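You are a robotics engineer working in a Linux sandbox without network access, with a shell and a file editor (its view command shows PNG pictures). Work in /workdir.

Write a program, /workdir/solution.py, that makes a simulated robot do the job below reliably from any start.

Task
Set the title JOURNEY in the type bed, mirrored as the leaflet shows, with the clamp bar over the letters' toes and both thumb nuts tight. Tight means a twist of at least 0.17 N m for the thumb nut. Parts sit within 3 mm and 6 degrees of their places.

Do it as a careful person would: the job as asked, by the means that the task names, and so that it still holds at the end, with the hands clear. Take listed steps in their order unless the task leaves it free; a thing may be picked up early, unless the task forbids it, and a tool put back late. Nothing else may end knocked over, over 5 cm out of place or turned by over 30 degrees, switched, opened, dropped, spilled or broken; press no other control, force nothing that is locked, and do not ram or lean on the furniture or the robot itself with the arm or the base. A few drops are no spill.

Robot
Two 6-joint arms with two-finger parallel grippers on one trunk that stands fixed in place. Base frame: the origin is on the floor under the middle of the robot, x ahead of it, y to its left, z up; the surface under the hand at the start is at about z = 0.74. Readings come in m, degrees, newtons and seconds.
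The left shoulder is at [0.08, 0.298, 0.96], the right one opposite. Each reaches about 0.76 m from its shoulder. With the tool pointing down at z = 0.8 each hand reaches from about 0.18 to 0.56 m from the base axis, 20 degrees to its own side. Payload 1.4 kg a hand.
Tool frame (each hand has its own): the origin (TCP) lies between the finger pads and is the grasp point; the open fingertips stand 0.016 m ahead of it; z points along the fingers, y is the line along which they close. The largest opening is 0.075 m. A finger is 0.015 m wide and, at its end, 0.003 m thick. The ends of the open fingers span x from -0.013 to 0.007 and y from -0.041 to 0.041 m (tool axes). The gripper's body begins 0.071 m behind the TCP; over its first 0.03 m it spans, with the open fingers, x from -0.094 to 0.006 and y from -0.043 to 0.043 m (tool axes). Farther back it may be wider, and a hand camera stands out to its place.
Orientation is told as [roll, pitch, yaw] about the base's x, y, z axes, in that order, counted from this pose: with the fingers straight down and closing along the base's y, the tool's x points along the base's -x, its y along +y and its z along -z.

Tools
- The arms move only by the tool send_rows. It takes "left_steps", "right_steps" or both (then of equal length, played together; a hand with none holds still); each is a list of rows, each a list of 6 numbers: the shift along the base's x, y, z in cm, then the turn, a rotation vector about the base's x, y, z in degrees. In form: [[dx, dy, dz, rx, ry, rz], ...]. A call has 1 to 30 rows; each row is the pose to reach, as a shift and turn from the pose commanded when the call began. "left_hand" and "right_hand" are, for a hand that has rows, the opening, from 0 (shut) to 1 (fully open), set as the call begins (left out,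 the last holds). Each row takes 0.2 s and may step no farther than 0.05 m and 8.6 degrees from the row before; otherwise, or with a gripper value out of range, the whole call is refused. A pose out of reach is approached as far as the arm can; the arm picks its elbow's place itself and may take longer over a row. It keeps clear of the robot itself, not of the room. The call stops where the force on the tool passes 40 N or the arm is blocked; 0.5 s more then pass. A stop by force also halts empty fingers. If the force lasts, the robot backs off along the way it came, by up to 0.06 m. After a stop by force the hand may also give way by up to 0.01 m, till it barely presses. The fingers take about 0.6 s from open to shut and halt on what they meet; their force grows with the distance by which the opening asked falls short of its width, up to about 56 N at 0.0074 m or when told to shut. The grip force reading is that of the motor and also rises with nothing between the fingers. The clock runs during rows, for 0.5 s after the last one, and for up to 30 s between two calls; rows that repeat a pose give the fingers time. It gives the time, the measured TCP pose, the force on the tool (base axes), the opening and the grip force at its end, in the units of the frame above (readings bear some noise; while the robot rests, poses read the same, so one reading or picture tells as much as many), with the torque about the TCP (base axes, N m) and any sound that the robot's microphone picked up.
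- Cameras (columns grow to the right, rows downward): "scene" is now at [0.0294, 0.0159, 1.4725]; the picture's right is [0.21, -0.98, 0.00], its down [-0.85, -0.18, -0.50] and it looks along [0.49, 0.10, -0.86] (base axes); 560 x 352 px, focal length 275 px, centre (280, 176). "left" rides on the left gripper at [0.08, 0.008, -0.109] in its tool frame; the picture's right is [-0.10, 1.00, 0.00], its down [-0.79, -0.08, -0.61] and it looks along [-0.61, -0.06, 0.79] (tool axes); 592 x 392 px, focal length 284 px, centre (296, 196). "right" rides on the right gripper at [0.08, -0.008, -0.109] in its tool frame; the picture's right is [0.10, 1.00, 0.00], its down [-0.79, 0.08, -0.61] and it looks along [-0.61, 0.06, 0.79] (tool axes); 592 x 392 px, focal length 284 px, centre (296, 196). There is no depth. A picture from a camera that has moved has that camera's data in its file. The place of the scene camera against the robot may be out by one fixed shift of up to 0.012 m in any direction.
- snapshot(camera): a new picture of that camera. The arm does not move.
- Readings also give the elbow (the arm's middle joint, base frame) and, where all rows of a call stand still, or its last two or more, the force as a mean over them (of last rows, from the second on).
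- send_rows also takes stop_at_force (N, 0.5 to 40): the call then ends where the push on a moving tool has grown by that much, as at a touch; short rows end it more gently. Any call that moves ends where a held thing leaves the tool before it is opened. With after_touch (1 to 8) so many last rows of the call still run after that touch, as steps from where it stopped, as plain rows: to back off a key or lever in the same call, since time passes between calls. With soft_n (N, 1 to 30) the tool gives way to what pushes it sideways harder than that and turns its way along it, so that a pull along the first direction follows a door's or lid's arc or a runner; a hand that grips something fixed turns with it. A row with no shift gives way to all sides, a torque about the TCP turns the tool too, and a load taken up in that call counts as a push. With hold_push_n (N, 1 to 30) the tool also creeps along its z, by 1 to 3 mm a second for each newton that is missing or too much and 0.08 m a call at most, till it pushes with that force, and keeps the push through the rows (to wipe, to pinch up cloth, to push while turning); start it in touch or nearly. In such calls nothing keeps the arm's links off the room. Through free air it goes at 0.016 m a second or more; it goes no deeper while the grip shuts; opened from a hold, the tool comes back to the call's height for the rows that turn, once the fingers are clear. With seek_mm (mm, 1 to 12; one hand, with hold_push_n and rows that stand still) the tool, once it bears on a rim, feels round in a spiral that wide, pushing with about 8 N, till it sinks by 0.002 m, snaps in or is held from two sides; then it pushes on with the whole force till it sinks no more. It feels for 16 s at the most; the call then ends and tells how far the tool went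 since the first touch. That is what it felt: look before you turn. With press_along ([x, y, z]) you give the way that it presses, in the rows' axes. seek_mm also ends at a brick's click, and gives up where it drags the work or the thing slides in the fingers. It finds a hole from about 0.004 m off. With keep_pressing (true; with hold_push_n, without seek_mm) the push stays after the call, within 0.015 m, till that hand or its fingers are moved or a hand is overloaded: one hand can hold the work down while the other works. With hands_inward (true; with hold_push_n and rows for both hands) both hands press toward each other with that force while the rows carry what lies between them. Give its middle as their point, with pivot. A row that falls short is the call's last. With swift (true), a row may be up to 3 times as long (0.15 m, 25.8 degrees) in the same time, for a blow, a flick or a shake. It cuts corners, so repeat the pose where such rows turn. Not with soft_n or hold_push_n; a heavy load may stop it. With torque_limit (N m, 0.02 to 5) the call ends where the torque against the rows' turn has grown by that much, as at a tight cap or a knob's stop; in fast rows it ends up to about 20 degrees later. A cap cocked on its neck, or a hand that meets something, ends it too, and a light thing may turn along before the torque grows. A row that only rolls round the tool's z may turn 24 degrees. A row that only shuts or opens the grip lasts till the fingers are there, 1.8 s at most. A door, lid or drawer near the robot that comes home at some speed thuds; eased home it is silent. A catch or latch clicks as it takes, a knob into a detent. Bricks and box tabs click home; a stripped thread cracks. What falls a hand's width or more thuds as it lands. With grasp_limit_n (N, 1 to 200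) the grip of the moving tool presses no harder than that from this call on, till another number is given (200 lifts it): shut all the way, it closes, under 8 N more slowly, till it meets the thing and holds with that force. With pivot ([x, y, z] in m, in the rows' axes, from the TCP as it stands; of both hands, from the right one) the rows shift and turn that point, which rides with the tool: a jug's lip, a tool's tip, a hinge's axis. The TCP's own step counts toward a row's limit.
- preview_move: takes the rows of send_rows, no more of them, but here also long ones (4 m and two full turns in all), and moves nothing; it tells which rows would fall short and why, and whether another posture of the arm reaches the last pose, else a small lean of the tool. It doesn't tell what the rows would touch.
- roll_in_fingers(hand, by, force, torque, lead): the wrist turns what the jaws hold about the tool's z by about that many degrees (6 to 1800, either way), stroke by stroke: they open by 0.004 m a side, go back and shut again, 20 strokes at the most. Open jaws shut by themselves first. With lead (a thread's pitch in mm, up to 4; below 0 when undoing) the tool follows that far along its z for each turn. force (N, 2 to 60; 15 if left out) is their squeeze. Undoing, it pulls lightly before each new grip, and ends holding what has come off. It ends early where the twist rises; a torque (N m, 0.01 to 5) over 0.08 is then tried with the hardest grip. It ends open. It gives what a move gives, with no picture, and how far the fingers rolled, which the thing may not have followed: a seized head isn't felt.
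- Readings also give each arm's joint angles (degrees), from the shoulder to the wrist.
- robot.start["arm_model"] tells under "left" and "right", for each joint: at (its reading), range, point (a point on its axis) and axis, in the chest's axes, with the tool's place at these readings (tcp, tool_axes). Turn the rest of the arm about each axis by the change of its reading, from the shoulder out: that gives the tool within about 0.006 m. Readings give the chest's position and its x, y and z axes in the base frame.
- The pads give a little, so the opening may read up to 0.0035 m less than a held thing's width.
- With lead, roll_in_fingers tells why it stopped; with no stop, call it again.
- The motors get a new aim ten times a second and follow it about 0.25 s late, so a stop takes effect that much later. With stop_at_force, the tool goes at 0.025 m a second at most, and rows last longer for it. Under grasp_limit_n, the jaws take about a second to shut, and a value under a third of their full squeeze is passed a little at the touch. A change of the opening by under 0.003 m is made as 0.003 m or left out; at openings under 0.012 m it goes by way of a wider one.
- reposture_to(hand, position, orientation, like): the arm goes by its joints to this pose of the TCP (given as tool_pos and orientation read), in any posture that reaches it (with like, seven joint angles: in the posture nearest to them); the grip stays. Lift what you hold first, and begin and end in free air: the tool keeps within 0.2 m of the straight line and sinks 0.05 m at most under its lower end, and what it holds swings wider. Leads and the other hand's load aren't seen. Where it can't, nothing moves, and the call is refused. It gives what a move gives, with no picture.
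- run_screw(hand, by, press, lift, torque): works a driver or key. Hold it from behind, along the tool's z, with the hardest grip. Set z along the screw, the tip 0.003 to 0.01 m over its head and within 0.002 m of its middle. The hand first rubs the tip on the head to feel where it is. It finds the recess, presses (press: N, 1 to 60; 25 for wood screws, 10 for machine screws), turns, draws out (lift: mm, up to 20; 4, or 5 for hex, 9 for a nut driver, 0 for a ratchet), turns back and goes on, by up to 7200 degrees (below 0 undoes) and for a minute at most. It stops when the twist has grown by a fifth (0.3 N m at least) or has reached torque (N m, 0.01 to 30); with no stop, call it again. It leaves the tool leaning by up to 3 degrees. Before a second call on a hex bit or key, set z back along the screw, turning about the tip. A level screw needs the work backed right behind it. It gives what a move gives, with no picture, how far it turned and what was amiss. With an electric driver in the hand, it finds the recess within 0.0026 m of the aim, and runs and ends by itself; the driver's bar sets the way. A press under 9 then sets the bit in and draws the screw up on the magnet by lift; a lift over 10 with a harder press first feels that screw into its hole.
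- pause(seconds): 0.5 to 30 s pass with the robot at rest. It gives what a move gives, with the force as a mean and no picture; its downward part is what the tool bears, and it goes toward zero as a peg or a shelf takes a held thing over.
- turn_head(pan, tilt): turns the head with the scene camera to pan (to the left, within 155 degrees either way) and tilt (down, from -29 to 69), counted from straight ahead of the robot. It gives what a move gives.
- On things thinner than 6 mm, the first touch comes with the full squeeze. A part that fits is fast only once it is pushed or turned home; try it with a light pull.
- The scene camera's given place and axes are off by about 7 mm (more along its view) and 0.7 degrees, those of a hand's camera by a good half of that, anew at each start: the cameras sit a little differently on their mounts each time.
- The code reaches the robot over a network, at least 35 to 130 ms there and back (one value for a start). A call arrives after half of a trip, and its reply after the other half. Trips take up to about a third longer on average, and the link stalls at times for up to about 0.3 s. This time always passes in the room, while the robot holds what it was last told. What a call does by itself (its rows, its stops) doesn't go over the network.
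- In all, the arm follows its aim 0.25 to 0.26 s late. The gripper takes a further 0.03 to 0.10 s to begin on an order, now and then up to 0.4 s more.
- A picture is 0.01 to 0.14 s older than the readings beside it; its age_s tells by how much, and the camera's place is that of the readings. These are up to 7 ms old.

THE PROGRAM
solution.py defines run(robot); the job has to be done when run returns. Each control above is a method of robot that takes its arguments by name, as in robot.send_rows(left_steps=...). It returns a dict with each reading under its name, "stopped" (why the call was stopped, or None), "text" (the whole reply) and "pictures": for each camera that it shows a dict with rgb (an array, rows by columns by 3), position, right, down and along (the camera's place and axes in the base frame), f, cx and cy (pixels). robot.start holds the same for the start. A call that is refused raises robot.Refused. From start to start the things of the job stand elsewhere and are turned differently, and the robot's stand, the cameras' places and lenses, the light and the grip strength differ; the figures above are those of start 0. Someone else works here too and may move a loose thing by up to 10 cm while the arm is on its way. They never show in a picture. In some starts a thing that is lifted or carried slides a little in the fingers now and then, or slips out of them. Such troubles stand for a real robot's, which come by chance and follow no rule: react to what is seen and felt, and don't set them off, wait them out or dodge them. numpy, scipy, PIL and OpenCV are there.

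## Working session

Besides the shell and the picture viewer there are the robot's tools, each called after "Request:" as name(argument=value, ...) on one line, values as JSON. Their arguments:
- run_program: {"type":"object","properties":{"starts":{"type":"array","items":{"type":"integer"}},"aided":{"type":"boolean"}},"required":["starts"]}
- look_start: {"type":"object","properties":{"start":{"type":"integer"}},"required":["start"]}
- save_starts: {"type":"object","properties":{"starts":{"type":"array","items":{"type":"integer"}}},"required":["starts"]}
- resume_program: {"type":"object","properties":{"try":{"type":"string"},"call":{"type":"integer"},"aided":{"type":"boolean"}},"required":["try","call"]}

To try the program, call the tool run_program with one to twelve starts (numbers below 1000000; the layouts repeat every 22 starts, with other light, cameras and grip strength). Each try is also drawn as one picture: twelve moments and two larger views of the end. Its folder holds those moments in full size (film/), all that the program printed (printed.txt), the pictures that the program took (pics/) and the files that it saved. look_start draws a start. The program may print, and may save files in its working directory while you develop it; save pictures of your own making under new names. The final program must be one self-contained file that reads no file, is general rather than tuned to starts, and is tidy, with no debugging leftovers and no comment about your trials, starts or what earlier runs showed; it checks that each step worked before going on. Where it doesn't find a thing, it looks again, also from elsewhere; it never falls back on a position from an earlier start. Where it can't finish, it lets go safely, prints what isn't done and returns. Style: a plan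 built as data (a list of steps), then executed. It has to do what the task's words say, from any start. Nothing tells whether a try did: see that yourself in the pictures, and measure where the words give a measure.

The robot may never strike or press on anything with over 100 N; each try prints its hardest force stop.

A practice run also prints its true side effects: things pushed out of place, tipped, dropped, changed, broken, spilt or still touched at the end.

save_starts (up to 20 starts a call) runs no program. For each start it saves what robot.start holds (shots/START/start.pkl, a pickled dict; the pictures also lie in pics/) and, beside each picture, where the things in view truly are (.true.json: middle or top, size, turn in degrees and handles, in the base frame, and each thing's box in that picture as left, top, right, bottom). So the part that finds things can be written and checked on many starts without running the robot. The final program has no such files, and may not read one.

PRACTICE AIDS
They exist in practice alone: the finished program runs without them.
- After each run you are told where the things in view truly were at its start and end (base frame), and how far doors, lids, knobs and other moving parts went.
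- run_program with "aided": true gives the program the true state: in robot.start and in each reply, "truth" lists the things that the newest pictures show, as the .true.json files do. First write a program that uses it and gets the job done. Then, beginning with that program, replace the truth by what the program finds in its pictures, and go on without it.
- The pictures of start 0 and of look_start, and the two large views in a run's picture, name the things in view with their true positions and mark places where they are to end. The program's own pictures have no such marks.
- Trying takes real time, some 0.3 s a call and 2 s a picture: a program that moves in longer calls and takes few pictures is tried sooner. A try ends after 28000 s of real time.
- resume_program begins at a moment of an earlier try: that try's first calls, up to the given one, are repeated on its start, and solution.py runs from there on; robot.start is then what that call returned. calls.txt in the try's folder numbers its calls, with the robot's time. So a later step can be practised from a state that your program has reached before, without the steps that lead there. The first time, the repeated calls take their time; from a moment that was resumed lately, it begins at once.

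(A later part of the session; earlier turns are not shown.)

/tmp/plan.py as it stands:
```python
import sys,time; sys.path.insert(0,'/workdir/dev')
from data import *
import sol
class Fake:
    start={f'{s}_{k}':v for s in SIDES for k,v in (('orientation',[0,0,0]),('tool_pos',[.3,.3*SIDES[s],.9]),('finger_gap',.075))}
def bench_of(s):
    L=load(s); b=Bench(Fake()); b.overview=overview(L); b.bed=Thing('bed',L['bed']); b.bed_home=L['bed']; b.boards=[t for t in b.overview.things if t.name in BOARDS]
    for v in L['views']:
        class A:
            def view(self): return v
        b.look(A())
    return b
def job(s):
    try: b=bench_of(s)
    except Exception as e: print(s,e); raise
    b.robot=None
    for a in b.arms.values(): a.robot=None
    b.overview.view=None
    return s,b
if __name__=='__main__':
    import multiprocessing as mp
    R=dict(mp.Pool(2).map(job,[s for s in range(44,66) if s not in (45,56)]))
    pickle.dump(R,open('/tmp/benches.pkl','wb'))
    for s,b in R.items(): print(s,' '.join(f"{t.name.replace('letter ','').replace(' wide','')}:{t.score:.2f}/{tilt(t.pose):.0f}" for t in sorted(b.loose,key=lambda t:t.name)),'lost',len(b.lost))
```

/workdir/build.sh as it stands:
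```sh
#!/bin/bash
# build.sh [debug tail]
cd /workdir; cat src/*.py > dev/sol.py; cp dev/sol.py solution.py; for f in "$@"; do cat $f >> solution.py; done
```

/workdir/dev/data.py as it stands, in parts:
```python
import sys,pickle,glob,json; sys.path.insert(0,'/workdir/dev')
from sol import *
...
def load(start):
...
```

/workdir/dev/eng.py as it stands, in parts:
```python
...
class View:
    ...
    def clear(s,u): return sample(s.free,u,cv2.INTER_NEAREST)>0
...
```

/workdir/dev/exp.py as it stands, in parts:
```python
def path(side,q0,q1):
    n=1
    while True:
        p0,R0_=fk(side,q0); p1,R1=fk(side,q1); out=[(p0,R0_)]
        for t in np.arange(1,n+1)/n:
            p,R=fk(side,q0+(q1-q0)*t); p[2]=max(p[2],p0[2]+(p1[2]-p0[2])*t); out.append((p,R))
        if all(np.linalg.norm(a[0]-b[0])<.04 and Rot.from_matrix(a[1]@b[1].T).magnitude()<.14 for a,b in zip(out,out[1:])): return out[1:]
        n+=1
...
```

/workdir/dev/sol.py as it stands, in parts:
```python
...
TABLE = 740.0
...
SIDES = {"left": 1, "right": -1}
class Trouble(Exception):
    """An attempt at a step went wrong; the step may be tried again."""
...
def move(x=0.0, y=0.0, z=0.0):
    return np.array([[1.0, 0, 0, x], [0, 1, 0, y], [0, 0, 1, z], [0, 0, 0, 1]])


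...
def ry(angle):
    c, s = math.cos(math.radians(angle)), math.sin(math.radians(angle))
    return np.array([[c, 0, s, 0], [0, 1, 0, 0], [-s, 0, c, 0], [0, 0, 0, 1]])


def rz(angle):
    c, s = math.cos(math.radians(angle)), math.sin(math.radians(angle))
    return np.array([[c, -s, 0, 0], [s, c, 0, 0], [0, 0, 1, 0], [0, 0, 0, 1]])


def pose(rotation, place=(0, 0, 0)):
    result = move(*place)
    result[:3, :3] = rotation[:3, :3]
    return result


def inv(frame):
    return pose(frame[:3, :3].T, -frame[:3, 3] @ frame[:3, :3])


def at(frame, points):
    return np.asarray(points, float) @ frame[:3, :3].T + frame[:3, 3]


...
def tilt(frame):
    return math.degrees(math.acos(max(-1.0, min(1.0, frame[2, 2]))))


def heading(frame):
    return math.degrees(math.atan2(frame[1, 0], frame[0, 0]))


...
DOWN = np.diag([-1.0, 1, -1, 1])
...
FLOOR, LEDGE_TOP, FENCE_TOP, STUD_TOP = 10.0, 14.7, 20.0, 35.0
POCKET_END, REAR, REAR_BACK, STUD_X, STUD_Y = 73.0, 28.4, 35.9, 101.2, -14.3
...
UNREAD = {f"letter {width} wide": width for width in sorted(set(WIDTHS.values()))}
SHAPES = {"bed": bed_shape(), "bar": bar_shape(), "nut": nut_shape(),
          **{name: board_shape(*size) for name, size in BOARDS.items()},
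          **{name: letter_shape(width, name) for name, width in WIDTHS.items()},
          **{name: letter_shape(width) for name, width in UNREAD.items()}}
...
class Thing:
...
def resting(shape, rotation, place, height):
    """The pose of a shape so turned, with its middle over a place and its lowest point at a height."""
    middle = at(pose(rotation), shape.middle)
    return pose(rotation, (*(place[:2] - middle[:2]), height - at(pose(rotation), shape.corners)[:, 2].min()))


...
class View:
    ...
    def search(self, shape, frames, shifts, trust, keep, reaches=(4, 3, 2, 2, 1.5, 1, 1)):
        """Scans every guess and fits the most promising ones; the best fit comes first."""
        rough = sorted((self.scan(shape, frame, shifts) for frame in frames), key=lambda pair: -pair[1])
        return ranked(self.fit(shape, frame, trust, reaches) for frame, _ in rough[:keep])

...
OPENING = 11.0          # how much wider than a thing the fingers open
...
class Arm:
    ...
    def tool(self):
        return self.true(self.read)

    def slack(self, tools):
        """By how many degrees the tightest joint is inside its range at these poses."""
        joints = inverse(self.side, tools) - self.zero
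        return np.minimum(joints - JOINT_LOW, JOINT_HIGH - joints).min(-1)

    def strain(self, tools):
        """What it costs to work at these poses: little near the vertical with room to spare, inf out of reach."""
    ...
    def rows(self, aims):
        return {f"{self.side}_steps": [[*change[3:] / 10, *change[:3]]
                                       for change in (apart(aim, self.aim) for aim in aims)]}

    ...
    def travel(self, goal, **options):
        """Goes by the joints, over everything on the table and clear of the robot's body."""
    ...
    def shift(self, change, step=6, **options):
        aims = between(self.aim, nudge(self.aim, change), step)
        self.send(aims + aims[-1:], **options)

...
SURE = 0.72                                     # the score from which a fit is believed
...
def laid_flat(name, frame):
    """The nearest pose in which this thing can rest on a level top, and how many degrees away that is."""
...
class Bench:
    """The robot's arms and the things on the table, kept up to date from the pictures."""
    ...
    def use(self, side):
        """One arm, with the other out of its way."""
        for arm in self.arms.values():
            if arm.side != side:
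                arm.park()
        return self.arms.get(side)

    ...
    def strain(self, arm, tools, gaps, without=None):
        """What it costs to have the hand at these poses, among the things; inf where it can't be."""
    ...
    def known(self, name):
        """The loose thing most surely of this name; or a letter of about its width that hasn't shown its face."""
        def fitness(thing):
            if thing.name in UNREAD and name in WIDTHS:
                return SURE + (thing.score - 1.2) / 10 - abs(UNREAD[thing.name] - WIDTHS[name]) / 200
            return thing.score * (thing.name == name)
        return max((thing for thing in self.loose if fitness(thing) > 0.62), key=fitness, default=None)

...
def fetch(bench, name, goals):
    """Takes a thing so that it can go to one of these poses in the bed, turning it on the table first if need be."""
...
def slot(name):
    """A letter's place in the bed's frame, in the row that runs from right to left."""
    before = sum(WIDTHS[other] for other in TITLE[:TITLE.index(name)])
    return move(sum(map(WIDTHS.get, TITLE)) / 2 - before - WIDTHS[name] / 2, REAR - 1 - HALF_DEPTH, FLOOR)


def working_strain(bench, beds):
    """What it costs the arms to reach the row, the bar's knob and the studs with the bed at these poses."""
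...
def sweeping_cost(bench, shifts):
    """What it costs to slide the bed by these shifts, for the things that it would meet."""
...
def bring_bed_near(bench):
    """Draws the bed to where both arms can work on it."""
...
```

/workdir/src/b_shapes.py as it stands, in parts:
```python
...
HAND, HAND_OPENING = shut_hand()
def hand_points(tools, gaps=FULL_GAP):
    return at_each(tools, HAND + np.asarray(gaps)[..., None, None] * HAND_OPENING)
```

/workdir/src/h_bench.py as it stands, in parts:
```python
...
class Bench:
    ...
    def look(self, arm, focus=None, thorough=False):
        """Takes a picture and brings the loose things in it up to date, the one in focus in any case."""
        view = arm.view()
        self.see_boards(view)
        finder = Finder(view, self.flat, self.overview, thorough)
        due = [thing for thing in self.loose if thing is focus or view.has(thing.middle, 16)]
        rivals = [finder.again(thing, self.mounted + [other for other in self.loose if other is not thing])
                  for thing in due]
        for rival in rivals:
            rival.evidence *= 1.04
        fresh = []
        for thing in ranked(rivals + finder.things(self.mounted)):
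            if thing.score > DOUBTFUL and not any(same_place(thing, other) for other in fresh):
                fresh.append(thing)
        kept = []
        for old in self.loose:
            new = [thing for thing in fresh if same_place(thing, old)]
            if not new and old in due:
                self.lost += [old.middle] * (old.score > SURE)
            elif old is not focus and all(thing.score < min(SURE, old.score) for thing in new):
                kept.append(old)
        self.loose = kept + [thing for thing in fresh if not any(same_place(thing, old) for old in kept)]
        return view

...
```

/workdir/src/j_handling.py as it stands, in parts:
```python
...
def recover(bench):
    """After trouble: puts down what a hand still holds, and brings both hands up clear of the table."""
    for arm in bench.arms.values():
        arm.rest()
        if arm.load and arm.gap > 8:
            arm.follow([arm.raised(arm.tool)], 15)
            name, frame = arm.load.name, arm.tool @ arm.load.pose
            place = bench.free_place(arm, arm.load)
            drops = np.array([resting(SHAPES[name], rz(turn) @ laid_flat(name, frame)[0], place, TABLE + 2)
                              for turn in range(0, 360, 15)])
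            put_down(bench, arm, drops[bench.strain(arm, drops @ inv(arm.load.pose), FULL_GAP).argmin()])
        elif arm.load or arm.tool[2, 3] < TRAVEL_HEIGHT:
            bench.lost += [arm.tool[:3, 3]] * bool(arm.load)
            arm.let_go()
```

```bash
cd /workdir && python3 - <<'E'
def sub(path, old, new, count=1):
    s=open(path).read(); assert old in s,(path,old); open(path,'w').write(s.replace(old,new,count))
sub('src/h_bench.py','self.lost += [old.middle] * (old.score > SURE)','self.lost += [old.middle] if old.score > SURE else []')
sub('src/j_handling.py','[arm.tool[:3, 3]] * bool(arm.load)','[arm.tool[:3, 3]] if arm.load else []')
E
./build.sh; export OMP_NUM_THREADS=1 OPENBLAS_NUM_THREADS=1; time python3 /tmp/plan.py
```

```text
44 A:0.95/0 E:0.90/1 J:0.83/22 N:0.92/1 O:0.91/0 R:0.84/0 S:0.92/0 U:0.90/0 Y:0.94/0 bar:0.93/1 nut:0.79/0 nut:0.74/0 lost 0
46 A:0.94/0 E:0.93/1 J:0.89/0 N:0.91/0 O:0.95/0 R:0.81/0 S:0.83/0 U:0.97/1 bar:1.02/4 nut:0.90/90 nut:0.79/0 lost 0
47 A:0.98/0 E:0.86/0 J:0.77/0 N:0.82/1 O:1.08/0 S:0.76/0 U:0.90/24 Y:0.80/0 bar:1.04/0 18:0.75/90 nut:0.96/0 nut:0.84/90 lost 0
48 A:0.86/0 E:0.77/0 J:0.84/1 N:0.76/0 O:0.96/0 R:0.75/0 S:0.92/1 U:0.94/1 Y:0.99/20 bar:0.88/2 nut:0.93/0 nut:0.85/0 lost 0
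49 A:0.96/0 E:0.92/19 J:0.91/0 N:0.96/17 O:0.90/0 R:0.93/1 S:0.95/0 Y:0.95/0 bar:1.00/1 16:0.57/90 20:0.78/90 24:0.56/180 nut:0.82/0 nut:0.96/0 lost 0
50 A:0.87/0 E:0.91/17 J:0.81/0 N:0.80/1 S:0.81/1 Y:0.80/0 bar:0.96/1 16:0.77/89 18:0.76/90 20:0.79/90 nut:0.77/0 nut:0.90/0 lost 1
51 A:0.87/0 E:0.91/0 J:0.82/0 N:0.93/0 O:0.93/0 S:0.89/0 U:0.92/1 Y:0.91/0 bar:0.87/0 18:0.86/90 nut:0.87/0 nut:0.96/0 lost 0
52 A:0.93/0 E:0.82/0 J:0.98/1 N:0.96/1 O:0.82/21 R:0.94/1 S:0.85/0 U:0.83/0 Y:0.95/1 bar:0.74/1 nut:0.89/0 nut:0.84/0 lost 0
53 A:0.85/0 E:0.83/0 J:0.86/0 N:0.74/0 R:0.75/24 S:0.82/0 Y:0.73/26 bar:1.02/1 20:0.75/90 22:0.75/90 nut:0.86/90 nut:0.91/0 lost 0
54 A:0.95/0 E:0.91/0 J:0.88/0 N:0.92/21 O:1.03/0 R:1.01/0 S:0.89/0 U:0.91/20 Y:0.96/0 bar:1.06/0 nut:0.84/0 nut:0.83/0 lost 0
55 A:0.96/0 E:0.83/0 J:1.05/0 N:0.86/0 O:0.90/0 S:0.86/0 Y:0.82/0 bar:1.04/0 16:0.61/90 20:0.76/89 nut:0.93/0 nut:0.82/90 lost 0
57 A:0.96/0 E:1.00/1 J:0.86/0 N:0.98/0 S:0.96/0 U:0.89/0 Y:0.92/0 bar:0.94/5 20:0.85/89 22:0.88/90 nut:0.76/0 nut:0.69/90 lost 1
58 A:0.93/0 E:0.92/0 J:1.04/0 N:1.01/0 O:0.79/1 S:0.90/1 U:0.91/0 Y:0.97/19 bar:0.98/1 20:0.79/90 nut:0.91/0 nut:0.94/0 lost 0
59 A:0.68/0 E:0.94/1 J:0.84/0 N:0.86/0 O:0.83/0 R:0.84/0 S:0.82/0 Y:0.98/18 bar:0.83/0 20:0.78/90 nut:0.87/180 nut:0.96/0 lost 0
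60 A:0.97/1 E:0.93/20 N:0.95/0 O:1.09/0 R:0.93/1 S:0.93/0 U:0.93/1 bar:1.01/1 16:0.83/89 16:0.68/110 24:0.82/90 nut:0.87/0 nut:0.84/0 lost 0
61 A:0.93/0 J:0.97/0 O:0.89/0 S:0.94/0 U:0.98/0 Y:0.81/0 bar:0.99/0 16:0.83/90 20:0.58/90 22:0.85/90 22:0.80/89 nut:0.87/0 nut:0.79/49 lost 0
62 A:0.73/0 E:0.79/20 J:0.76/0 N:0.74/1 O:0.86/19 R:0.77/0 S:0.82/1 U:0.84/0 Y:0.92/0 bar:0.98/6 nut:0.84/90 nut:0.93/0 lost 0
63 A:0.92/0 J:0.83/1 N:0.89/1 O:0.79/1 R:0.98/0 S:0.85/0 Y:0.89/1 bar:1.06/0 18:0.83/90 22:0.75/90 nut:0.89/90 nut:0.89/0 lost 0
64 A:0.88/0 J:0.83/0 N:0.88/1 O:0.91/1 R:0.76/0 S:0.80/0 U:0.89/0 bar:0.92/0 18:0.84/90 20:0.76/90 nut:0.80/58 nut:0.88/0 lost 0
65 A:0.86/0 J:0.83/0 O:0.86/0 R:0.93/22 S:0.81/0 U:0.89/0 Y:0.86/0 bar:1.04/1 22:0.81/90 22:0.75/90 nut:0.90/0 nut:0.92/0 lost 0
real	2m8.596s
user	4m1.206s
sys	0m0.832s
```

```bash
cd /workdir && cat > /tmp/plan2.py <<'E'
import sys,time; sys.path.insert(0,'/workdir/dev')
from data import *
import sol
R=pickle.load(open('/tmp/benches.pkl','rb'))
def job(s):
    b=R[s]; out=[f'{s%22}: bed {b.bed.pose[:2,3].round()} {heading(b.bed.pose):.0f}']
    for t in b.boards+b.loose+[b.bed]: pass
    b.use=lambda side: b.arms.get(side)
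    def slide(bench,shift,handle,grips):
        c={}
        for side,arm in b.arms.items():
            tools=b.bed.pose@handle@grips.tool
            c[side]=(b.strain(arm,tools,grips.width+OPENING)+grips.cost+arm.strain(move(*shift)@tools)).min()
        out.append(f'sweep {sweeping_cost(b,shift[None])[0]:.1f} grip {min(c.values()):.1f}')
        b.bed.pose=move(*shift)@b.bed.pose
    sol.slide_bed=slide
    bring_bed_near(b); out.append(f'-> {b.bed.pose[:2,3].round()} w{working_strain(b,b.bed.pose[None])[0]:.1f} |')
    log=[]
    def take(bench,arm,thing,frame,grip):
        T=frame@grip.tool; log.append(f'{180-tilt(T):.0f}({b.strain(arm,T[None],grip.width+OPENING,thing)[0]+grip.cost:.1f})'); b.loose.remove(thing); arm.load=Thing(thing.name,inv(grip.tool)); return True
    def put(bench,arm,frame):
        f=laid_flat(arm.load.name,frame)[0]; n=arm.load.name
        if n in UNREAD and tilt(f)<5: n=cur[0]
        log.append(f'>{180-tilt(frame@inv(arm.load.pose)):.0f}'); b.loose.append(Thing(n,resting(SHAPES[n],f,at(f,SHAPES[n].middle),TABLE),.9))
    def find(arm,name):
        t=b.known(name)
        if t is None: raise Trouble('none')
        return t
    sol.take=take; sol.put_down=put; b.find=find; cur=[0]; t0=time.time()
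    for key,name,goals in [(n,n,[slot(n)]) for n in 'JOURYEN']+[('bar','bar',[move(0,STUD_Y,LEDGE_TOP)@rz(a) for a in (0,180)])]+[(k,'nut',[move(k*STUD_X,STUD_Y,STUD_TOP)@rz(a) for a in range(0,360,15)]) for k in (-1,1)]:
        log.clear(); cur[0]=name
        try:
            arm,goal=fetch(b,name,goals); T=b.bed.pose@goal@inv(arm.load.pose)
            log.append(f'={180-tilt(T):.0f}({b.strain(arm,T[None],30)[0]:.1f})')
        except Trouble as e: log.append('!!'+str(e)); goal=goals[0]
        b.parts[key]=Thing(name,goal); out.append(name+' '+''.join(log))
    return ' '.join(out)+f' t{time.time()-t0:.0f}'
if __name__=='__main__':
    import multiprocessing as mp
    for o in mp.Pool(2).map(job,[int(a) for a in sys.argv[1:]] or list(R)): print(o)
E
export OMP_NUM_THREADS=1 OPENBLAS_NUM_THREADS=1; time python3 /tmp/plan2.py
```

```text
0: bed [423.  50.] -66 sweep 0.0 grip 1.8 -> [351.  26.] w3.3 | J 22(2.7)=0(0.3) O 0(3.4)=0(0.1) U 0(1.7)=0(0.2) R 10(1.7)=10(0.7) Y 10(2.5)=10(1.0) E 1(1.2)>00(1.9)=0(0.1) N 1(0.8)>00(1.5)=0(1.2) bar 1(1.1)=0(0.0) nut 0(1.8)=0(1.4) nut 0(1.8)=0(0.0) t11
2: bed [442. -12.] 86 sweep 0.0 grip 1.8 -> [322. -48.] w0.1 | J 0(0.6)>00(1.7)=0(0.1) O 0(1.5)=0(0.1) U 19(2.3)=20(2.4) R 0(1.7)=0(0.1) Y !!none E 19(2.0)=20(1.3) N 0(1.0)>00(1.5)=0(1.2) bar 11(1.2)=10(0.0) nut 20(1.5)>2248(2.4)=0(0.0) nut 0(1.3)=0(0.0) t16
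3: bed [400. -61.] -179 sweep 0.0 grip 1.8 -> [ 388. -109.] w20.3 | J 10(2.6)=10(3.4) O 20(0.7)>2010(2.0)=10(1.0) U 30(1.1)>360(0.5)>020(1.8)=20(2.4) R 50(2.8)>2620(1.8)=20(2.6) Y 30(2.0)=30(3.3) E 20(1.4)>200(0.6)>030(2.7)=30(2.6) N 20(1.5)=20(5.4) bar 10(1.0)=10(0.0) nut 0(1.3)=0(0.0) nut 20(1.5)>2248(2.3)=0(0.0) t27
4: bed [446.  87.] -79 sweep 10.2 grip 1.8 -> [350.  -9.] w0.4 | J 10(1.9)=10(0.4) O 20(0.8)>200(1.7)=0(0.4) U 11(0.6)>100(1.7)=0(0.2) R 0(0.5)>00(1.7)=0(0.2) Y 23(1.9)>200(1.5)=0(0.1) E 20(1.6)=20(2.4) N 0(0.5)>00(1.5)=0(1.2) bar 2(1.7)=0(0.0) nut 0(1.3)=0(0.0) nut 0(1.3)=0(0.0) t27
5: bed [479. -16.] 102 sweep 0.0 grip 1.8 -> [347. -40.] w0.2 | J 0(1.7)=0(0.1) O 0(1.5)=0(0.1) U !!the left hand can't get at the letter 20 wide R 1(3.6)=0(0.1) Y 10(2.0)=10(0.2) E 45(1.9)>4610(1.9)=10(0.7) N 11(0.8)>100(1.5)=0(1.2) bar 1(1.1)=0(0.0) nut 0(1.3)=0(0.0) nut 0(1.3)=0(0.1) t17
6: bed [388.  33.] -84 sweep 4.4 grip 1.8 -> [340.  -3.] w0.9 | J 20(0.8)>200(1.7)=0(0.6) O !!the left hand can't get at the letter 20 wide U !!the left hand can't get at the letter 20 wide R !!the left hand can't get at the letter 20 wide Y 0(0.8)>00(1.5)=0(0.1) E 17(2.1)=0(0.1) N 1(0.9)>00(1.5)=0(1.2) bar 1(1.1)=0(0.0) nut 0(1.3)=0(0.0) nut 0(1.3)=0(0.0) t28
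7: bed [542.  18.] 173 sweep 7.5 grip 3.1 -> [ 386. -102.] w19.1 | J 0(1.7)=0(1.1) O 10(2.0)=10(0.2) U 30(1.1)>3010(0.6)>1010(1.9)=10(1.8) R !!the left hand can't get at the letter 18 wide Y 40(2.6)=40(2.3) E 50(2.7)>5130(3.1)=30(2.6) N 20(1.5)=20(2.6) bar 10(1.1)=10(0.0) nut 0(1.3)=0(0.0) nut 0(4.0)=0(0.0) t14
8: bed [466.  -2.] 23 sweep 3.0 grip 1.9 -> [ 406. -110.] w19.5 | J 11(1.8)=10(1.5) O 11(0.6)>1010(1.7)=10(1.3) U 20(1.9)=20(2.8) R 20(1.9)=20(1.8) Y 1(1.5)=0(0.3) E 10(1.9)=10(2.5) N 1(1.5)=0(1.8) bar 9(1.0)=10(0.6) nut 0(1.3)=0(0.0) nut 0(1.3)=0(0.2) t7
9: bed [481. -65.] 143 sweep 0.0 grip 1.8 -> [ 397. -101.] w0.4 | J 0(1.7)=0(0.5) O 30(1.8)>4610(2.0)=10(0.2) U 0(1.6)>030(1.5)>4610(1.9)=10(1.2) R 36(1.9)>460(0.5)>020(1.5)=20(2.4) Y 46(6.1)=40(2.3) E 10(1.1)>420(2.0)=20(3.5) N 20(1.5)=20(2.4) bar 10(1.0)=10(0.0) nut 0(1.3)=0(0.1) nut 20(1.4)>2248(2.5)=0(0.0) t29
10: bed [477.  77.] 169 sweep 14.9 grip 2.3 -> [ 393. -103.] w19.5 | J 0(2.0)=0(1.0) O 10(2.3)=10(0.2) U 46(1.9)>4610(3.5)=10(2.3) R 30(1.8)>3020(1.6)=20(2.4) Y 30(2.0)=30(2.6) E 20(2.0)>630(2.2)=30(2.6) N 32(1.8)=20(3.0) bar 10(1.1)=10(0.0) nut 0(1.4)=0(0.0) nut 0(2.4)=0(0.0) t14
11: bed [462. -61.] 143 sweep 0.0 grip 1.8 -> [390. -61.] w0.3 | J 0(1.7)=0(0.1) O 0(0.6)>00(1.5)=0(0.1) U !!the left hand can't get at the letter 20 wide R !!the left hand can't get at the letter 20 wide Y 40(3.9)=40(2.3) E 40(1.8)>400(0.5)>020(2.0)=20(1.3) N 10(2.0)=10(1.0) bar 0(1.5)=0(0.1) nut 0(1.3)=0(0.1) nut 20(1.4)>2248(2.3)=0(0.0) t31
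13: bed [412. -36.] 38 sweep 0.0 grip 1.8 -> [ 388. -120.] w5.5 | J 30(4.1)>3010(1.8)=10(2.3) O 40(1.7)>360(1.5)=0(2.7) U 10(2.7)=10(5.1) R 39(2.4)>360(1.5)=0(4.0) Y 20(1.9)=20(4.0) E 21(1.4)>200(1.9)=0(2.7) N 0(1.5)=0(4.0) bar 5(1.1)=0(0.0) nut 0(1.3)=0(0.0) nut 30(1.9)>1848(4.7)=0(0.0) t21
14: bed [ 420. -130.] 84 sweep 0.0 grip 1.8 -> [ 384. -130.] w0.3 | J 0(0.5)>010(1.9)=10(0.4) O 10(3.1)=10(0.2) U 20(0.9)>2010(1.9)=10(1.8) R !!the left hand can't get at the letter 20 wide Y 3(0.8)>630(2.1)=30(2.6) E 30(1.3)>300(0.5)>030(2.2)=30(2.6) N 20(0.8)>2020(1.5)=20(2.6) bar 11(1.1)=10(0.0) nut 0(1.3)=0(0.0) nut 0(1.3)=0(0.0) t30
15: bed [494.  -8.] -170 sweep 0.0 grip 1.8 -> [410. -68.] w35.0 | J 0(1.7)=0(0.7) O 10(2.0)=10(0.2) U !!the left hand can't get at the letter 20 wide R 10(0.8)>1020(1.6)=20(2.4) Y 13(0.8)>300(0.5)>030(2.0)=30(2.6) E 20(2.0)=20(2.5) N 20(1.7)=20(2.5) bar 0(1.2)=0(0.0) nut 0(1.5)=0(1.1) nut !!the right hand can't get at the nut t20
16: bed [443. -45.] -161 sweep 0.0 grip 1.8 -> [419. -69.] w35.1 | J 39(2.8)>360(1.7)=0(0.6) O 10(2.0)=10(1.1) U 10(0.6)>100(1.7)=0(1.8) R 20(1.8)=20(2.7) Y !!the left hand can't get at the letter 24 wide E 30(1.2)>5010(1.9)=10(2.8) N 0(1.5)=0(3.9) bar 1(1.1)=0(0.0) nut 0(1.3)=0(3.0) nut 20(1.4)>200(1.2)=0(0.0) t22
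17: bed [455. 120.] 175 sweep 14.3 grip 2.2 -> [383. -96.] w18.9 | J 0(1.7)=0(0.7) O 10(2.0)=10(0.2) U 20(1.5)=20(2.4) R 40(2.2)>3620(1.5)=20(2.4) Y 30(4.8)=30(2.6) E !!the left hand can't get at the letter 16 wide N 39(2.9)>3620(1.5)=20(2.4) bar 10(1.4)=10(2.0) nut 0(1.4)=0(0.0) nut 39(2.5)>100(1.2)=0(0.0) t24
18: bed [422. -81.] 86 sweep 0.0 grip 1.8 -> [374. -93.] w0.2 | J 0(0.8)>00(1.7)=0(0.1) O 19(1.6)=0(0.1) U 10(3.0)=10(1.2) R 10(1.1)>1010(1.9)=10(1.2) Y 30(1.2)>1620(1.9)=20(1.3) E 20(1.0)>020(2.0)=20(1.3) N 1(0.6)>010(1.9)=10(0.9) bar 15(1.2)=20(0.2) nut 0(2.0)=0(0.0) nut 14(1.3)>1838(1.9)>100(1.2)=0(0.0) t27
19: bed [429. -95.] -155 sweep 0.0 grip 1.8 -> [417. -59.] w34.7 | J 10(1.8)=10(0.3) O 10(2.0)=10(0.6) U !!the left hand can't get at the letter 18 wide R 20(0.9)>60(1.7)=0(0.9) Y 10(0.7)>1010(1.6)=10(1.6) E !!the left hand can't get at the letter 18 wide N 1(1.5)=0(2.3) bar 0(1.1)=0(0.0) nut 20(1.3)>848(2.3)=0(3.6) nut 0(1.3)=0(0.0) t21
20: bed [453. -10.] -1 sweep 0.4 grip 1.8 -> [393. -94.] w17.8 | J 20(4.0)=20(2.5) O 21(1.9)=20(1.3) U 20(2.0)=20(1.3) R 10(1.7)=10(0.7) Y !!the left hand can't get at the letter 20 wide E 50(2.5)>260(1.5)=0(1.4) N 11(4.8)=10(0.7) bar 10(1.0)=10(0.0) nut 0(1.3)=0(0.0) nut 18(3.1)>848(2.3)=0(0.0) t18
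21: bed [480.  32.] -59 sweep 0.0 grip 1.9 -> [384.   8.] w0.4 | J 10(0.6)>1010(1.9)=10(0.4) O 10(0.6)>1010(1.7)=10(0.7) U 0(2.2)=0(0.4) R 46(2.0)>460(0.5)>00(1.7)=0(0.2) Y 0(1.5)=0(0.1) E 20(1.6)>2050(2.5)>260(1.9)=0(0.1) N !!the left hand can't get at the letter 22 wide bar 1(1.1)=0(0.0) nut 0(1.3)=0(0.1) nut 0(1.3)=0(0.0) t28
real	3m52.468s
user	7m17.968s
sys	0m9.409s
```

```bash
cd /workdir && cat > /tmp/probe.py <<'E'

import pickle,time
def run(robot):
    b=Bench(robot); out=[]
    rng=np.random.default_rng(int(robot.start['left_tool_pos'][0]*1e4))
    for side in SIDES:
        a=b.use(side); s=SIDES[side]
        for k in range(45):
            while True:
                y=rng.uniform(-120,420)*s; yaw=rng.uniform(0,360); nod=rng.choice([0,0,rng.uniform(-45,40)])
                T=move(0,y,rng.choice([762,786,830]))@rz(yaw)@DOWN@ry(nod)
                off=hand_points(T,36)[:,0].min()
                tools=np.array([move(x-off)@T for x in np.linspace(215,215-29*6,30)])
                if a.slack(tools[:18]).min()>2: break
            a.travel(move(z=70)@tools[0],gap=36) if k%1==0 and False else None
            t0=time.time()
            try: r=robot.preview_move(**a.rows([move(z=100)@tools[0]]+list(tools[:29])))['text']
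            except robot.Refused as e: r='REF '+str(e)
            out.append((side,tools,r,time.time()-t0))
    pickle.dump(out,open('log.pkl','wb')); print(out[0][2][:600],out[0][3])
E
./build.sh /tmp/probe.py
```

```text
(no output)
```

Request:
run_program(starts=[44,45])

```text
start 44: the program ran to its end; ended at 14 s after 92 calls; force stops 0; side effects: none; picture: runs/014_start44/film.png
truly, at the start (base frame, m): type bed middle [0.434, 0.05, 0.758], turned -65.0 degrees; wood letter middle [0.388, 0.272, 0.756], turned 68.0 degrees; wood letter middle [0.305, 0.268, 0.752], turned 107.0 degrees; wood letter middle [0.511, 0.282, 0.76], turned -59.0 degrees; wood letter middle [0.556, 0.197, 0.76], turned 49.0 degrees; wood letter middle [0.341, 0.376, 0.752], turned 146.0 degrees; wood letter middle [0.55, 0.334, 0.76], turned -140.0 degrees; wood letter middle [0.589, 0.26, 0.76], turned 14.0 degrees; clamp bar middle [0.44, -0.123, 0.763], turned 2.0 degrees; thumb nut middle [0.525, -0.168, 0.757], turned 100.0 degrees; clamp board middle [0.465, -0.232, 0.744], turned -90.0 degrees; spare letter middle [0.497, 0.35, 0.76], turned -87.0 degrees; spare letter middle [0.433, 0.23, 0.76], turned -96.0 degrees; letter board middle [0.5, 0.29, 0.744], turned -90.0 degrees
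truly, at the end (base frame, m): type bed middle [0.434, 0.05, 0.758], turned -65.0 degrees; wood letter middle [0.388, 0.272, 0.756], turned 68.0 degrees; wood letter middle [0.305, 0.268, 0.752], turned 107.0 degrees; wood letter middle [0.511, 0.282, 0.76], turned -59.0 degrees; wood letter middle [0.556, 0.197, 0.76], turned 49.0 degrees; wood letter middle [0.341, 0.376, 0.752], turned 146.0 degrees; wood letter middle [0.55, 0.334, 0.76], turned -140.0 degrees; wood letter middle [0.589, 0.26, 0.76], turned 14.0 degrees; clamp bar middle [0.44, -0.123, 0.763], turned 2.0 degrees; thumb nut middle [0.525, -0.168, 0.757], turned 100.0 degrees; thumb nut middle [0.472, -0.205, 0.757], turned 157.0 degrees; spare letter middle [0.497, 0.35, 0.76], turned -87.0 degrees; spare letter middle [0.433, 0.23, 0.76], turned -96.0 degrees; letter board middle [0.5, 0.29, 0.744], turned -90.0 degrees; clamp board middle [0.465, -0.232, 0.744], turned -90.0 degrees; den door knob middle [0.248, -0.941, 0.935], turned to -0.0 degrees (shut 0.0, open 50.0)
truly, parts that move: den door knob turns from 0 (shut) to 50 (open) degrees: -0 at the start, -0 to -0 on the way, -0 at the end
left hand would fall short: row 20, 21, 22, 23, 24, 25, 26, 27, 28, 29, 30 (row 20: the arm would meet the robot's body; short by 0.009 m and 0.0 degrees; no clear posture reaches the last pose from here) 0.20265626907348633

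start 45: the program ran to its end; ended at 12 s after 92 calls; force stops 0; side effects: none; picture: runs/014_start45/film.png
truly, at the start (base frame, m): type bed middle [0.429, -0.084, 0.758], turned 170.0 degrees; wood letter middle [0.489, 0.146, 0.76], turned -93.0 degrees; wood letter middle [0.434, 0.131, 0.76], turned -75.0 degrees; wood letter middle [0.56, 0.177, 0.76], turned -9.0 degrees; wood letter middle [0.589, 0.043, 0.757], turned -139.0 degrees; wood letter middle [0.242, 0.117, 0.752], turned -36.0 degrees; wood letter middle [0.544, 0.1, 0.76], turned -135.0 degrees; wood letter middle [0.477, 0.069, 0.76], turned 59.0 degrees; clamp bar middle [0.486, -0.496, 0.763], turned -175.0 degrees; thumb nut middle [0.494, -0.244, 0.752], turned -5.0 degrees; thumb nut middle [0.537, -0.429, 0.757], turned -114.0 degrees; clamp board middle [0.475, -0.386, 0.744], turned -89.0 degrees; spare letter middle [0.49, 0.206, 0.76], turned -88.0 degrees; letter board middle [0.492, 0.146, 0.744], turned -91.0 degrees; spare letter middle [0.425, 0.087, 0.76], turned -97.0 degrees
truly, at the end (base frame, m): type bed middle [0.429, -0.084, 0.758], turned 170.0 degrees; wood letter middle [0.489, 0.146, 0.76], turned -93.0 degrees; wood letter middle [0.434, 0.131, 0.76], turned -75.0 degrees; wood letter middle [0.56, 0.177, 0.76], turned -9.0 degrees; wood letter middle [0.589, 0.043, 0.757], turned -139.0 degrees; wood letter middle [0.242, 0.117, 0.752], turned -36.0 degrees; wood letter middle [0.544, 0.1, 0.76], turned -135.0 degrees; wood letter middle [0.477, 0.069, 0.76], turned 59.0 degrees; clamp bar middle [0.486, -0.496, 0.763], turned -175.0 degrees; thumb nut middle [0.494, -0.244, 0.752], turned -5.0 degrees; thumb nut middle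 [0.537, -0.429, 0.757], turned -114.0 degrees; clamp board middle [0.475, -0.386, 0.744], turned -89.0 degrees
left hand would fall short: row 10, 11, 12, 13, 14, 15, 16, 17, 18, 19, 20, 21, 22, 23, 24, 25, 26, 27, 28, 29, 30 (row 10: the arm would meet the robot's body; short by 0.008 m and 0.0 degrees; no clear posture reaches the last pose from here) 0.29139018058776855
```

```bash
cd /workdir && cat > /tmp/pr.py <<'E'
import sys,re; sys.path.insert(0,'/workdir/dev')
from data import *
D=sum([pickle.load(open(f'/workdir/runs/014_start{s}/log.pkl','rb')) for s in (44,45)],[])
rows=[]
for side,tools,r,_ in D:
    m=re.search(r'\(row (\d+): ([^;]*); short by ([\d.]+)',r)
    if not m: k=29; why='ok'; 
    else: k=int(m[1])-2; why=m[2][:30]
    T=tools[min(max(k,0),28)]
    P=hand_points(T); i=P[:,0].argmin(); 
    rows.append((side[0],why[-12:],k,T[:3,3].round(),round(heading(T@DOWN)),round(180-tilt(T)),P[i].round(),HAND[i].round()))
for r in sorted(rows,key=lambda r:abs(r[6][1]))[::2]: print(*r)
E
python3 /tmp/pr.py
```

```text
l  the robot's 6 [233.  87. 786.] -95 0 [160.  -3. 838.] [-96. -27. -52.]
r  the robot's 23 [171.   3. 786.] -11 10 [ 77.  -8. 917.] [ 111.  -29. -114.]
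l  the robot's 18 [211. -53. 830.] -168 0 [103. -11. 881.] [-96. -27. -52.]
r  (1 is at th -1 [321.  -5. 830.] 149 0 [205. -12. 882.] [-96.  27. -52.]
r  (1 is at th -1 [317. -29. 786.] 139 0 [202. -14. 838.] [-96.  27. -52.]
l  the robot's 26 [173.  23. 830.] -11 0 [ 59.  15. 944.] [ 111.  -29. -114.]
r  the robot's 26 [173.  -5. 762.] -8 0 [ 59. -19. 876.] [ 111.  -29. -114.]
l  the robot's 14 [213.  59. 786.] 59 0 [131. -22. 900.] [ 111.   29. -114.]
l  the robot's 18 [202.  42. 830.] 49 0 [107. -23. 944.] [ 111.   29. -114.]
l  the robot's 6 [224. -26. 786.] -85 0 [160. -25. 838.] [  7. -27. -52.]
l  the robot's 19 [204. -25. 786.] -41 0 [101.  26. 900.] [ 111.  -29. -114.]
r  the robot's 26 [174.  34. 786.] -12 0 [ 59.  28. 900.] [ 111.  -29. -114.]
r  the robot's 25 [180. -32. 830.] -15 0 [ 65. -31. 944.] [ 111.  -29. -114.]
r  the robot's 11 [266. -86. 830.] 119 31 [149.  33. 932.] [ -85.   45. -170.]
l  the robot's 14 [209. 101. 762.] 57 6 [131.  35. 888.] [ 111.   29. -114.]
r  (1 is at th -1 [296. 119. 786.] 60 0 [215.  37. 900.] [ 111.   29. -114.]
r  the robot's 23 [189. -19. 762.] 26 0 [ 77. -42. 876.] [ 111.   29. -114.]
r  the robot's 26 [173. -49. 830.] 11 0 [ 59. -42. 944.] [ 111.   29. -114.]
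r  (1 is at th -1 [324.  79. 830.] 32 0 [215.  44. 944.] [ 111.   29. -114.]
l  the robot's 19 [201.  13. 830.] 44 0 [101. -45. 944.] [ 111.   29. -114.]
r  the robot's 8 [218. -54. 786.] 78 0 [154. -48. 838.] [  7.  27. -52.]
r  the robot's 22 [194.  25. 762.] -29 0 [ 83.  53. 876.] [ 111.  -29. -114.]
r  the robot's 23 [182.  62. 762.] 19 5 [ 77.  58. 885.] [ 111.   29. -114.]
l  the robot's 9 [220.  71. 762.] -73 0 [157.  59. 814.] [  7. -27. -52.]
r  (1 is at th -1 [312.  29. 830.] 131 0 [200.  60. 882.] [-96.  27. -52.]
l  the robot's 7 [237. 133. 762.] -104 9 [154.  64. 829.] [-96. -27. -52.]
l  the robot's 14 [227.  97. 830.] -130 0 [116.  65. 882.] [-96. -27. -52.]
l  the robot's 8 [264. -37. 762.] -132 0 [152. -66. 814.] [-96. -27. -52.]
l  the robot's 26 [183.  74. 830.] 15 5 [ 59.  70. 934.] [ 111.   29. -114.]
r  the robot's 23 [190. -90. 786.] -24 0 [ 77. -72. 900.] [ 111.  -29. -114.]
l  the robot's 18 [207. -17. 786.] 44 0 [107. -73. 900.] [ 111.   29. -114.]
l  the robot's 13 [228. 119. 830.] -124 0 [121.  74. 882.] [-96. -27. -52.]
r  the robot's 15 [213.   1. 762.] -55 0 [125.  74. 876.] [ 111.  -29. -114.]
r  the robot's 24 [185.  57. 830.] -23 0 [ 71.  74. 944.] [ 111.  -29. -114.]
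r  the robot's 19 [204. -27. 786.] 41 0 [101. -79. 900.] [ 111.   29. -114.]
r  (1 is at th -1 [276. -51. 786.] 147 38 [204. -80. 886.] [-96.  27. -52.]
l  the robot's 9 [226. -90. 762.] -75 21 [157. -81. 808.] [  7. -27. -52.]
l  the robot's 24 [185.  73. 762.] -20 0 [ 71.  84. 876.] [ 111.  -29. -114.]
l  the robot's 8 [273. -93. 786.] -150 0 [157. -85. 838.] [-96. -27. -52.]
r  the robot's 13 [ 224. -138.  830.] 120 0 [120. -86. 882.] [-96.  27. -52.]
r  the robot's 27 [ 166. -110.  762.] 4 0 [ 53. -88. 876.] [ 111.   29. -114.]
r  the robot's 24 [186.  96. 762.] 18 0 [ 71.  89. 876.] [ 111.   29. -114.]
r  the robot's 16 [219.  -6. 786.] 54 11 [119. -94. 878.] [ 111.   29. -114.]
r  the robot's 14 [190. -79. 786.] 44 25 [131. -95. 936.] [ 111.   29. -114.]
r  the robot's 11 [213.  33. 830.] 104 12 [130.  97. 901.] [-96.  27. -52.]
l  the robot's 14 [207.  14. 830.] -63 0 [131. 100. 944.] [ 111.  -29. -114.]
l  the robot's 26 [174. 106. 830.] -13 0 [ 59. 102. 944.] [ 111.  -29. -114.]
l  the robot's 27 [165. 127. 762.] -3 0 [ 53. 104. 876.] [ 111.  -29. -114.]
r  the robot's 7 [ 217. -117.  786.] 85 14 [ 154. -106.  838.] [  7.  27. -52.]
l  the robot's 18 [207. 167. 786.] 44 0 [107. 111. 900.] [ 111.   29. -114.]
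r  (1 is at th -1 [ 315. -134.  786.] 136 0 [ 201. -113.  838.] [-96.  27. -52.]
r  the robot's 14 [216. -38. 786.] 57 0 [ 131. -115.  900.] [ 111.   29. -114.]
l  the robot's 25 [180. 132. 762.] -12 0 [ 65. 127. 876.] [ 111.  -29. -114.]
r  the robot's 25 [ 180. -136.  830.] -18 0 [  65. -130.  944.] [ 111.  -29. -114.]
l  the robot's 9 [202. 181. 786.] -63 32 [154. 133. 834.] [  7. -27. -52.]
l  the robot's 13 [270.  52. 762.] -42 30 [137. 133. 805.] [ 111.  -29. -114.]
r  the robot's 23 [ 189. -159.  830.] -27 0 [  77. -135.  944.] [ 111.  -29. -114.]
r  the robot's 18 [199. -70. 830.] 51 0 [ 107. -138.  944.] [ 111.   29. -114.]
l  the robot's 24 [185. 125. 830.] -23 0 [ 71. 141. 944.] [ 111.  -29. -114.]
r  the robot's 6 [227.  51. 762.] 92 0 [160. 144. 814.] [-96.  27. -52.]
r  the robot's 22 [ 193. -179.  762.] -32 0 [  83. -145.  876.] [ 111.  -29. -114.]
l  the robot's 12 [230.  31. 762.] -65 20 [143. 150. 830.] [ 111.  -29. -114.]
l  the robot's 23 [190. 170. 786.] 23 0 [ 77. 153. 900.] [ 111.   29. -114.]
r  the robot's 7 [244.  85. 762.] 107 0 [154. 159. 814.] [-96.  27. -52.]
r  the robot's 10 [217.  81. 830.] 101 0 [136. 163. 882.] [-96.  27. -52.]
r  the robot's 14 [205. -83. 830.] 65 0 [ 131. -171.  944.] [ 111.   29. -114.]
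r  the robot's 12 [213. -58. 830.] 72 14 [ 143. -177.  914.] [ 111.   29. -114.]
l  the robot's 7 [ 238. -105.  762.] -103 0 [ 154. -184.  814.] [-96. -27. -52.]
l  the robot's 25 [180. 192. 786.] 15 0 [ 65. 190. 900.] [ 111.   29. -114.]
r  the robot's 24 [ 186. -200.  762.] 13 0 [  71. -197.  876.] [ 111.   29. -114.]
l  the robot's 15 [151. 187. 762.] 4 36 [125. 214. 919.] [ 111.   29. -114.]
l  the robot's 18 [206. 172. 786.] -45 0 [107. 230. 900.] [ 111.  -29. -114.]
l  the robot's 15 [181. 235. 786.] 32 27 [125. 234. 938.] [ 111.   29. -114.]
l  the robot's 21 [199. 210. 830.] -31 0 [ 89. 243. 944.] [ 111.  -29. -114.]
l  the robot's 19 [216. 242. 830.] -18 0 [101. 248. 944.] [ 111.  -29. -114.]
r  the robot's 11 [ 215. -186.  786.] 64 9 [ 149. -256.  916.] [ 111.   29. -114.]
r  the robot's 23 [ 190. -277.  786.] 6 0 [  77. -259.  900.] [ 111.   29. -114.]
r  the robot's 22 [ 197. -273.  762.] -20 0 [  83. -262.  876.] [ 111.  -29. -114.]
r  the robot's 19 [ 215. -267.  830.] 21 0 [ 101. -279.  944.] [ 111.   29. -114.]
l  the robot's 19 [213. 258. 830.] 3 0 [101. 281. 944.] [ 111.   29. -114.]
r  the robot's 22 [ 194. -340.  762.] -29 0 [  83. -311.  876.] [ 111.  -29. -114.]
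l  the robot's 19 [178. 300. 786.] 3 16 [101. 325. 926.] [ 111.   29. -114.]
r  the robot's 23 [ 191. -348.  786.] -23 0 [  77. -332.  900.] [ 111.  -29. -114.]
l  the robot's 24 [186. 333. 762.] -16 0 [ 71. 336. 876.] [ 111.  -29. -114.]
l  the robot's 16 [189. 346. 830.] -27 21 [119. 350. 976.] [ 111.  -29. -114.]
r  the robot's 21 [ 170. -382.  830.] 1 14 [  89. -354.  967.] [ 111.   29. -114.]
r  the robot's 26 [ 173. -397.  762.] 7 0 [  59. -382.  876.] [ 111.   29. -114.]
l  the robot's 24 [185. 380. 786.] -19 0 [ 71. 388. 900.] [ 111.  -29. -114.]
r  the robot's 26 [ 172. -420.  762.] -25 0 [  59. -399.  876.] [ 111.  -29. -114.]
l  the robot's 26 [167. 410. 762.] 14 3 [ 59. 413. 882.] [ 111.   29. -114.]
```

```bash
cd /workdir && cat > /tmp/pr.py <<'E'
import sys,re; sys.path.insert(0,'/workdir/dev')
from data import *
D=sum([pickle.load(open(f'/workdir/runs/014_start{s}/log.pkl','rb')) for s in (44,45)],[])
B=[]
for side,tools,r,_ in D:
    m=re.search(r'\(row (\d+): ([^;]*); short by ([\d.]+)',r)
    if m and 'body' in m[2] and int(m[1])>2: B.append(tools[int(m[1])-2])
    elif m: pass
P=hand_points(np.array(B))
for Z in (820,835,850,860,870,880):
    g=np.where(P[...,2]<Z,P[...,0],999).min(1); print(Z,np.percentile(g,(0,5,25,50,75,95,100)).round())
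for sl in (0.5,1,2):
  for Z in (820,840,860):
    g=(P[...,0]+sl*np.maximum(P[...,2]-Z,0)).min(1); print(sl,Z,np.percentile(g,(0,5,25,50,75,95,100)).round())
E
python3 /tmp/pr.py
```

```text
820 [133. 152. 157. 164. 171. 209. 274.]
835 [133. 152. 157. 162. 167. 196. 248.]
850 [133. 148. 155. 158. 161. 177. 216.]
860 [ 67.  79. 153. 156. 160. 174. 216.]
870 [ 67.  79. 149. 155. 157. 174. 216.]
880 [ 53.  65. 145. 155. 157. 174. 216.]
0.5 820 [ 81.  93. 123. 151. 163. 169. 175.]
0.5 840 [ 71.  83. 113. 142. 154. 164. 169.]
0.5 860 [ 61.  73. 103. 133. 154. 159. 160.]
1 820 [105. 117. 152. 162. 168. 182. 217.]
1 840 [ 85.  97. 141. 154. 160. 170. 213.]
1 860 [ 67.  79. 125. 149. 157. 163. 193.]
2 820 [133. 148. 157. 164. 170. 193. 217.]
2 840 [103. 115. 154. 157. 162. 178. 216.]
2 860 [ 67.  79. 134. 155. 159. 167. 216.]
```

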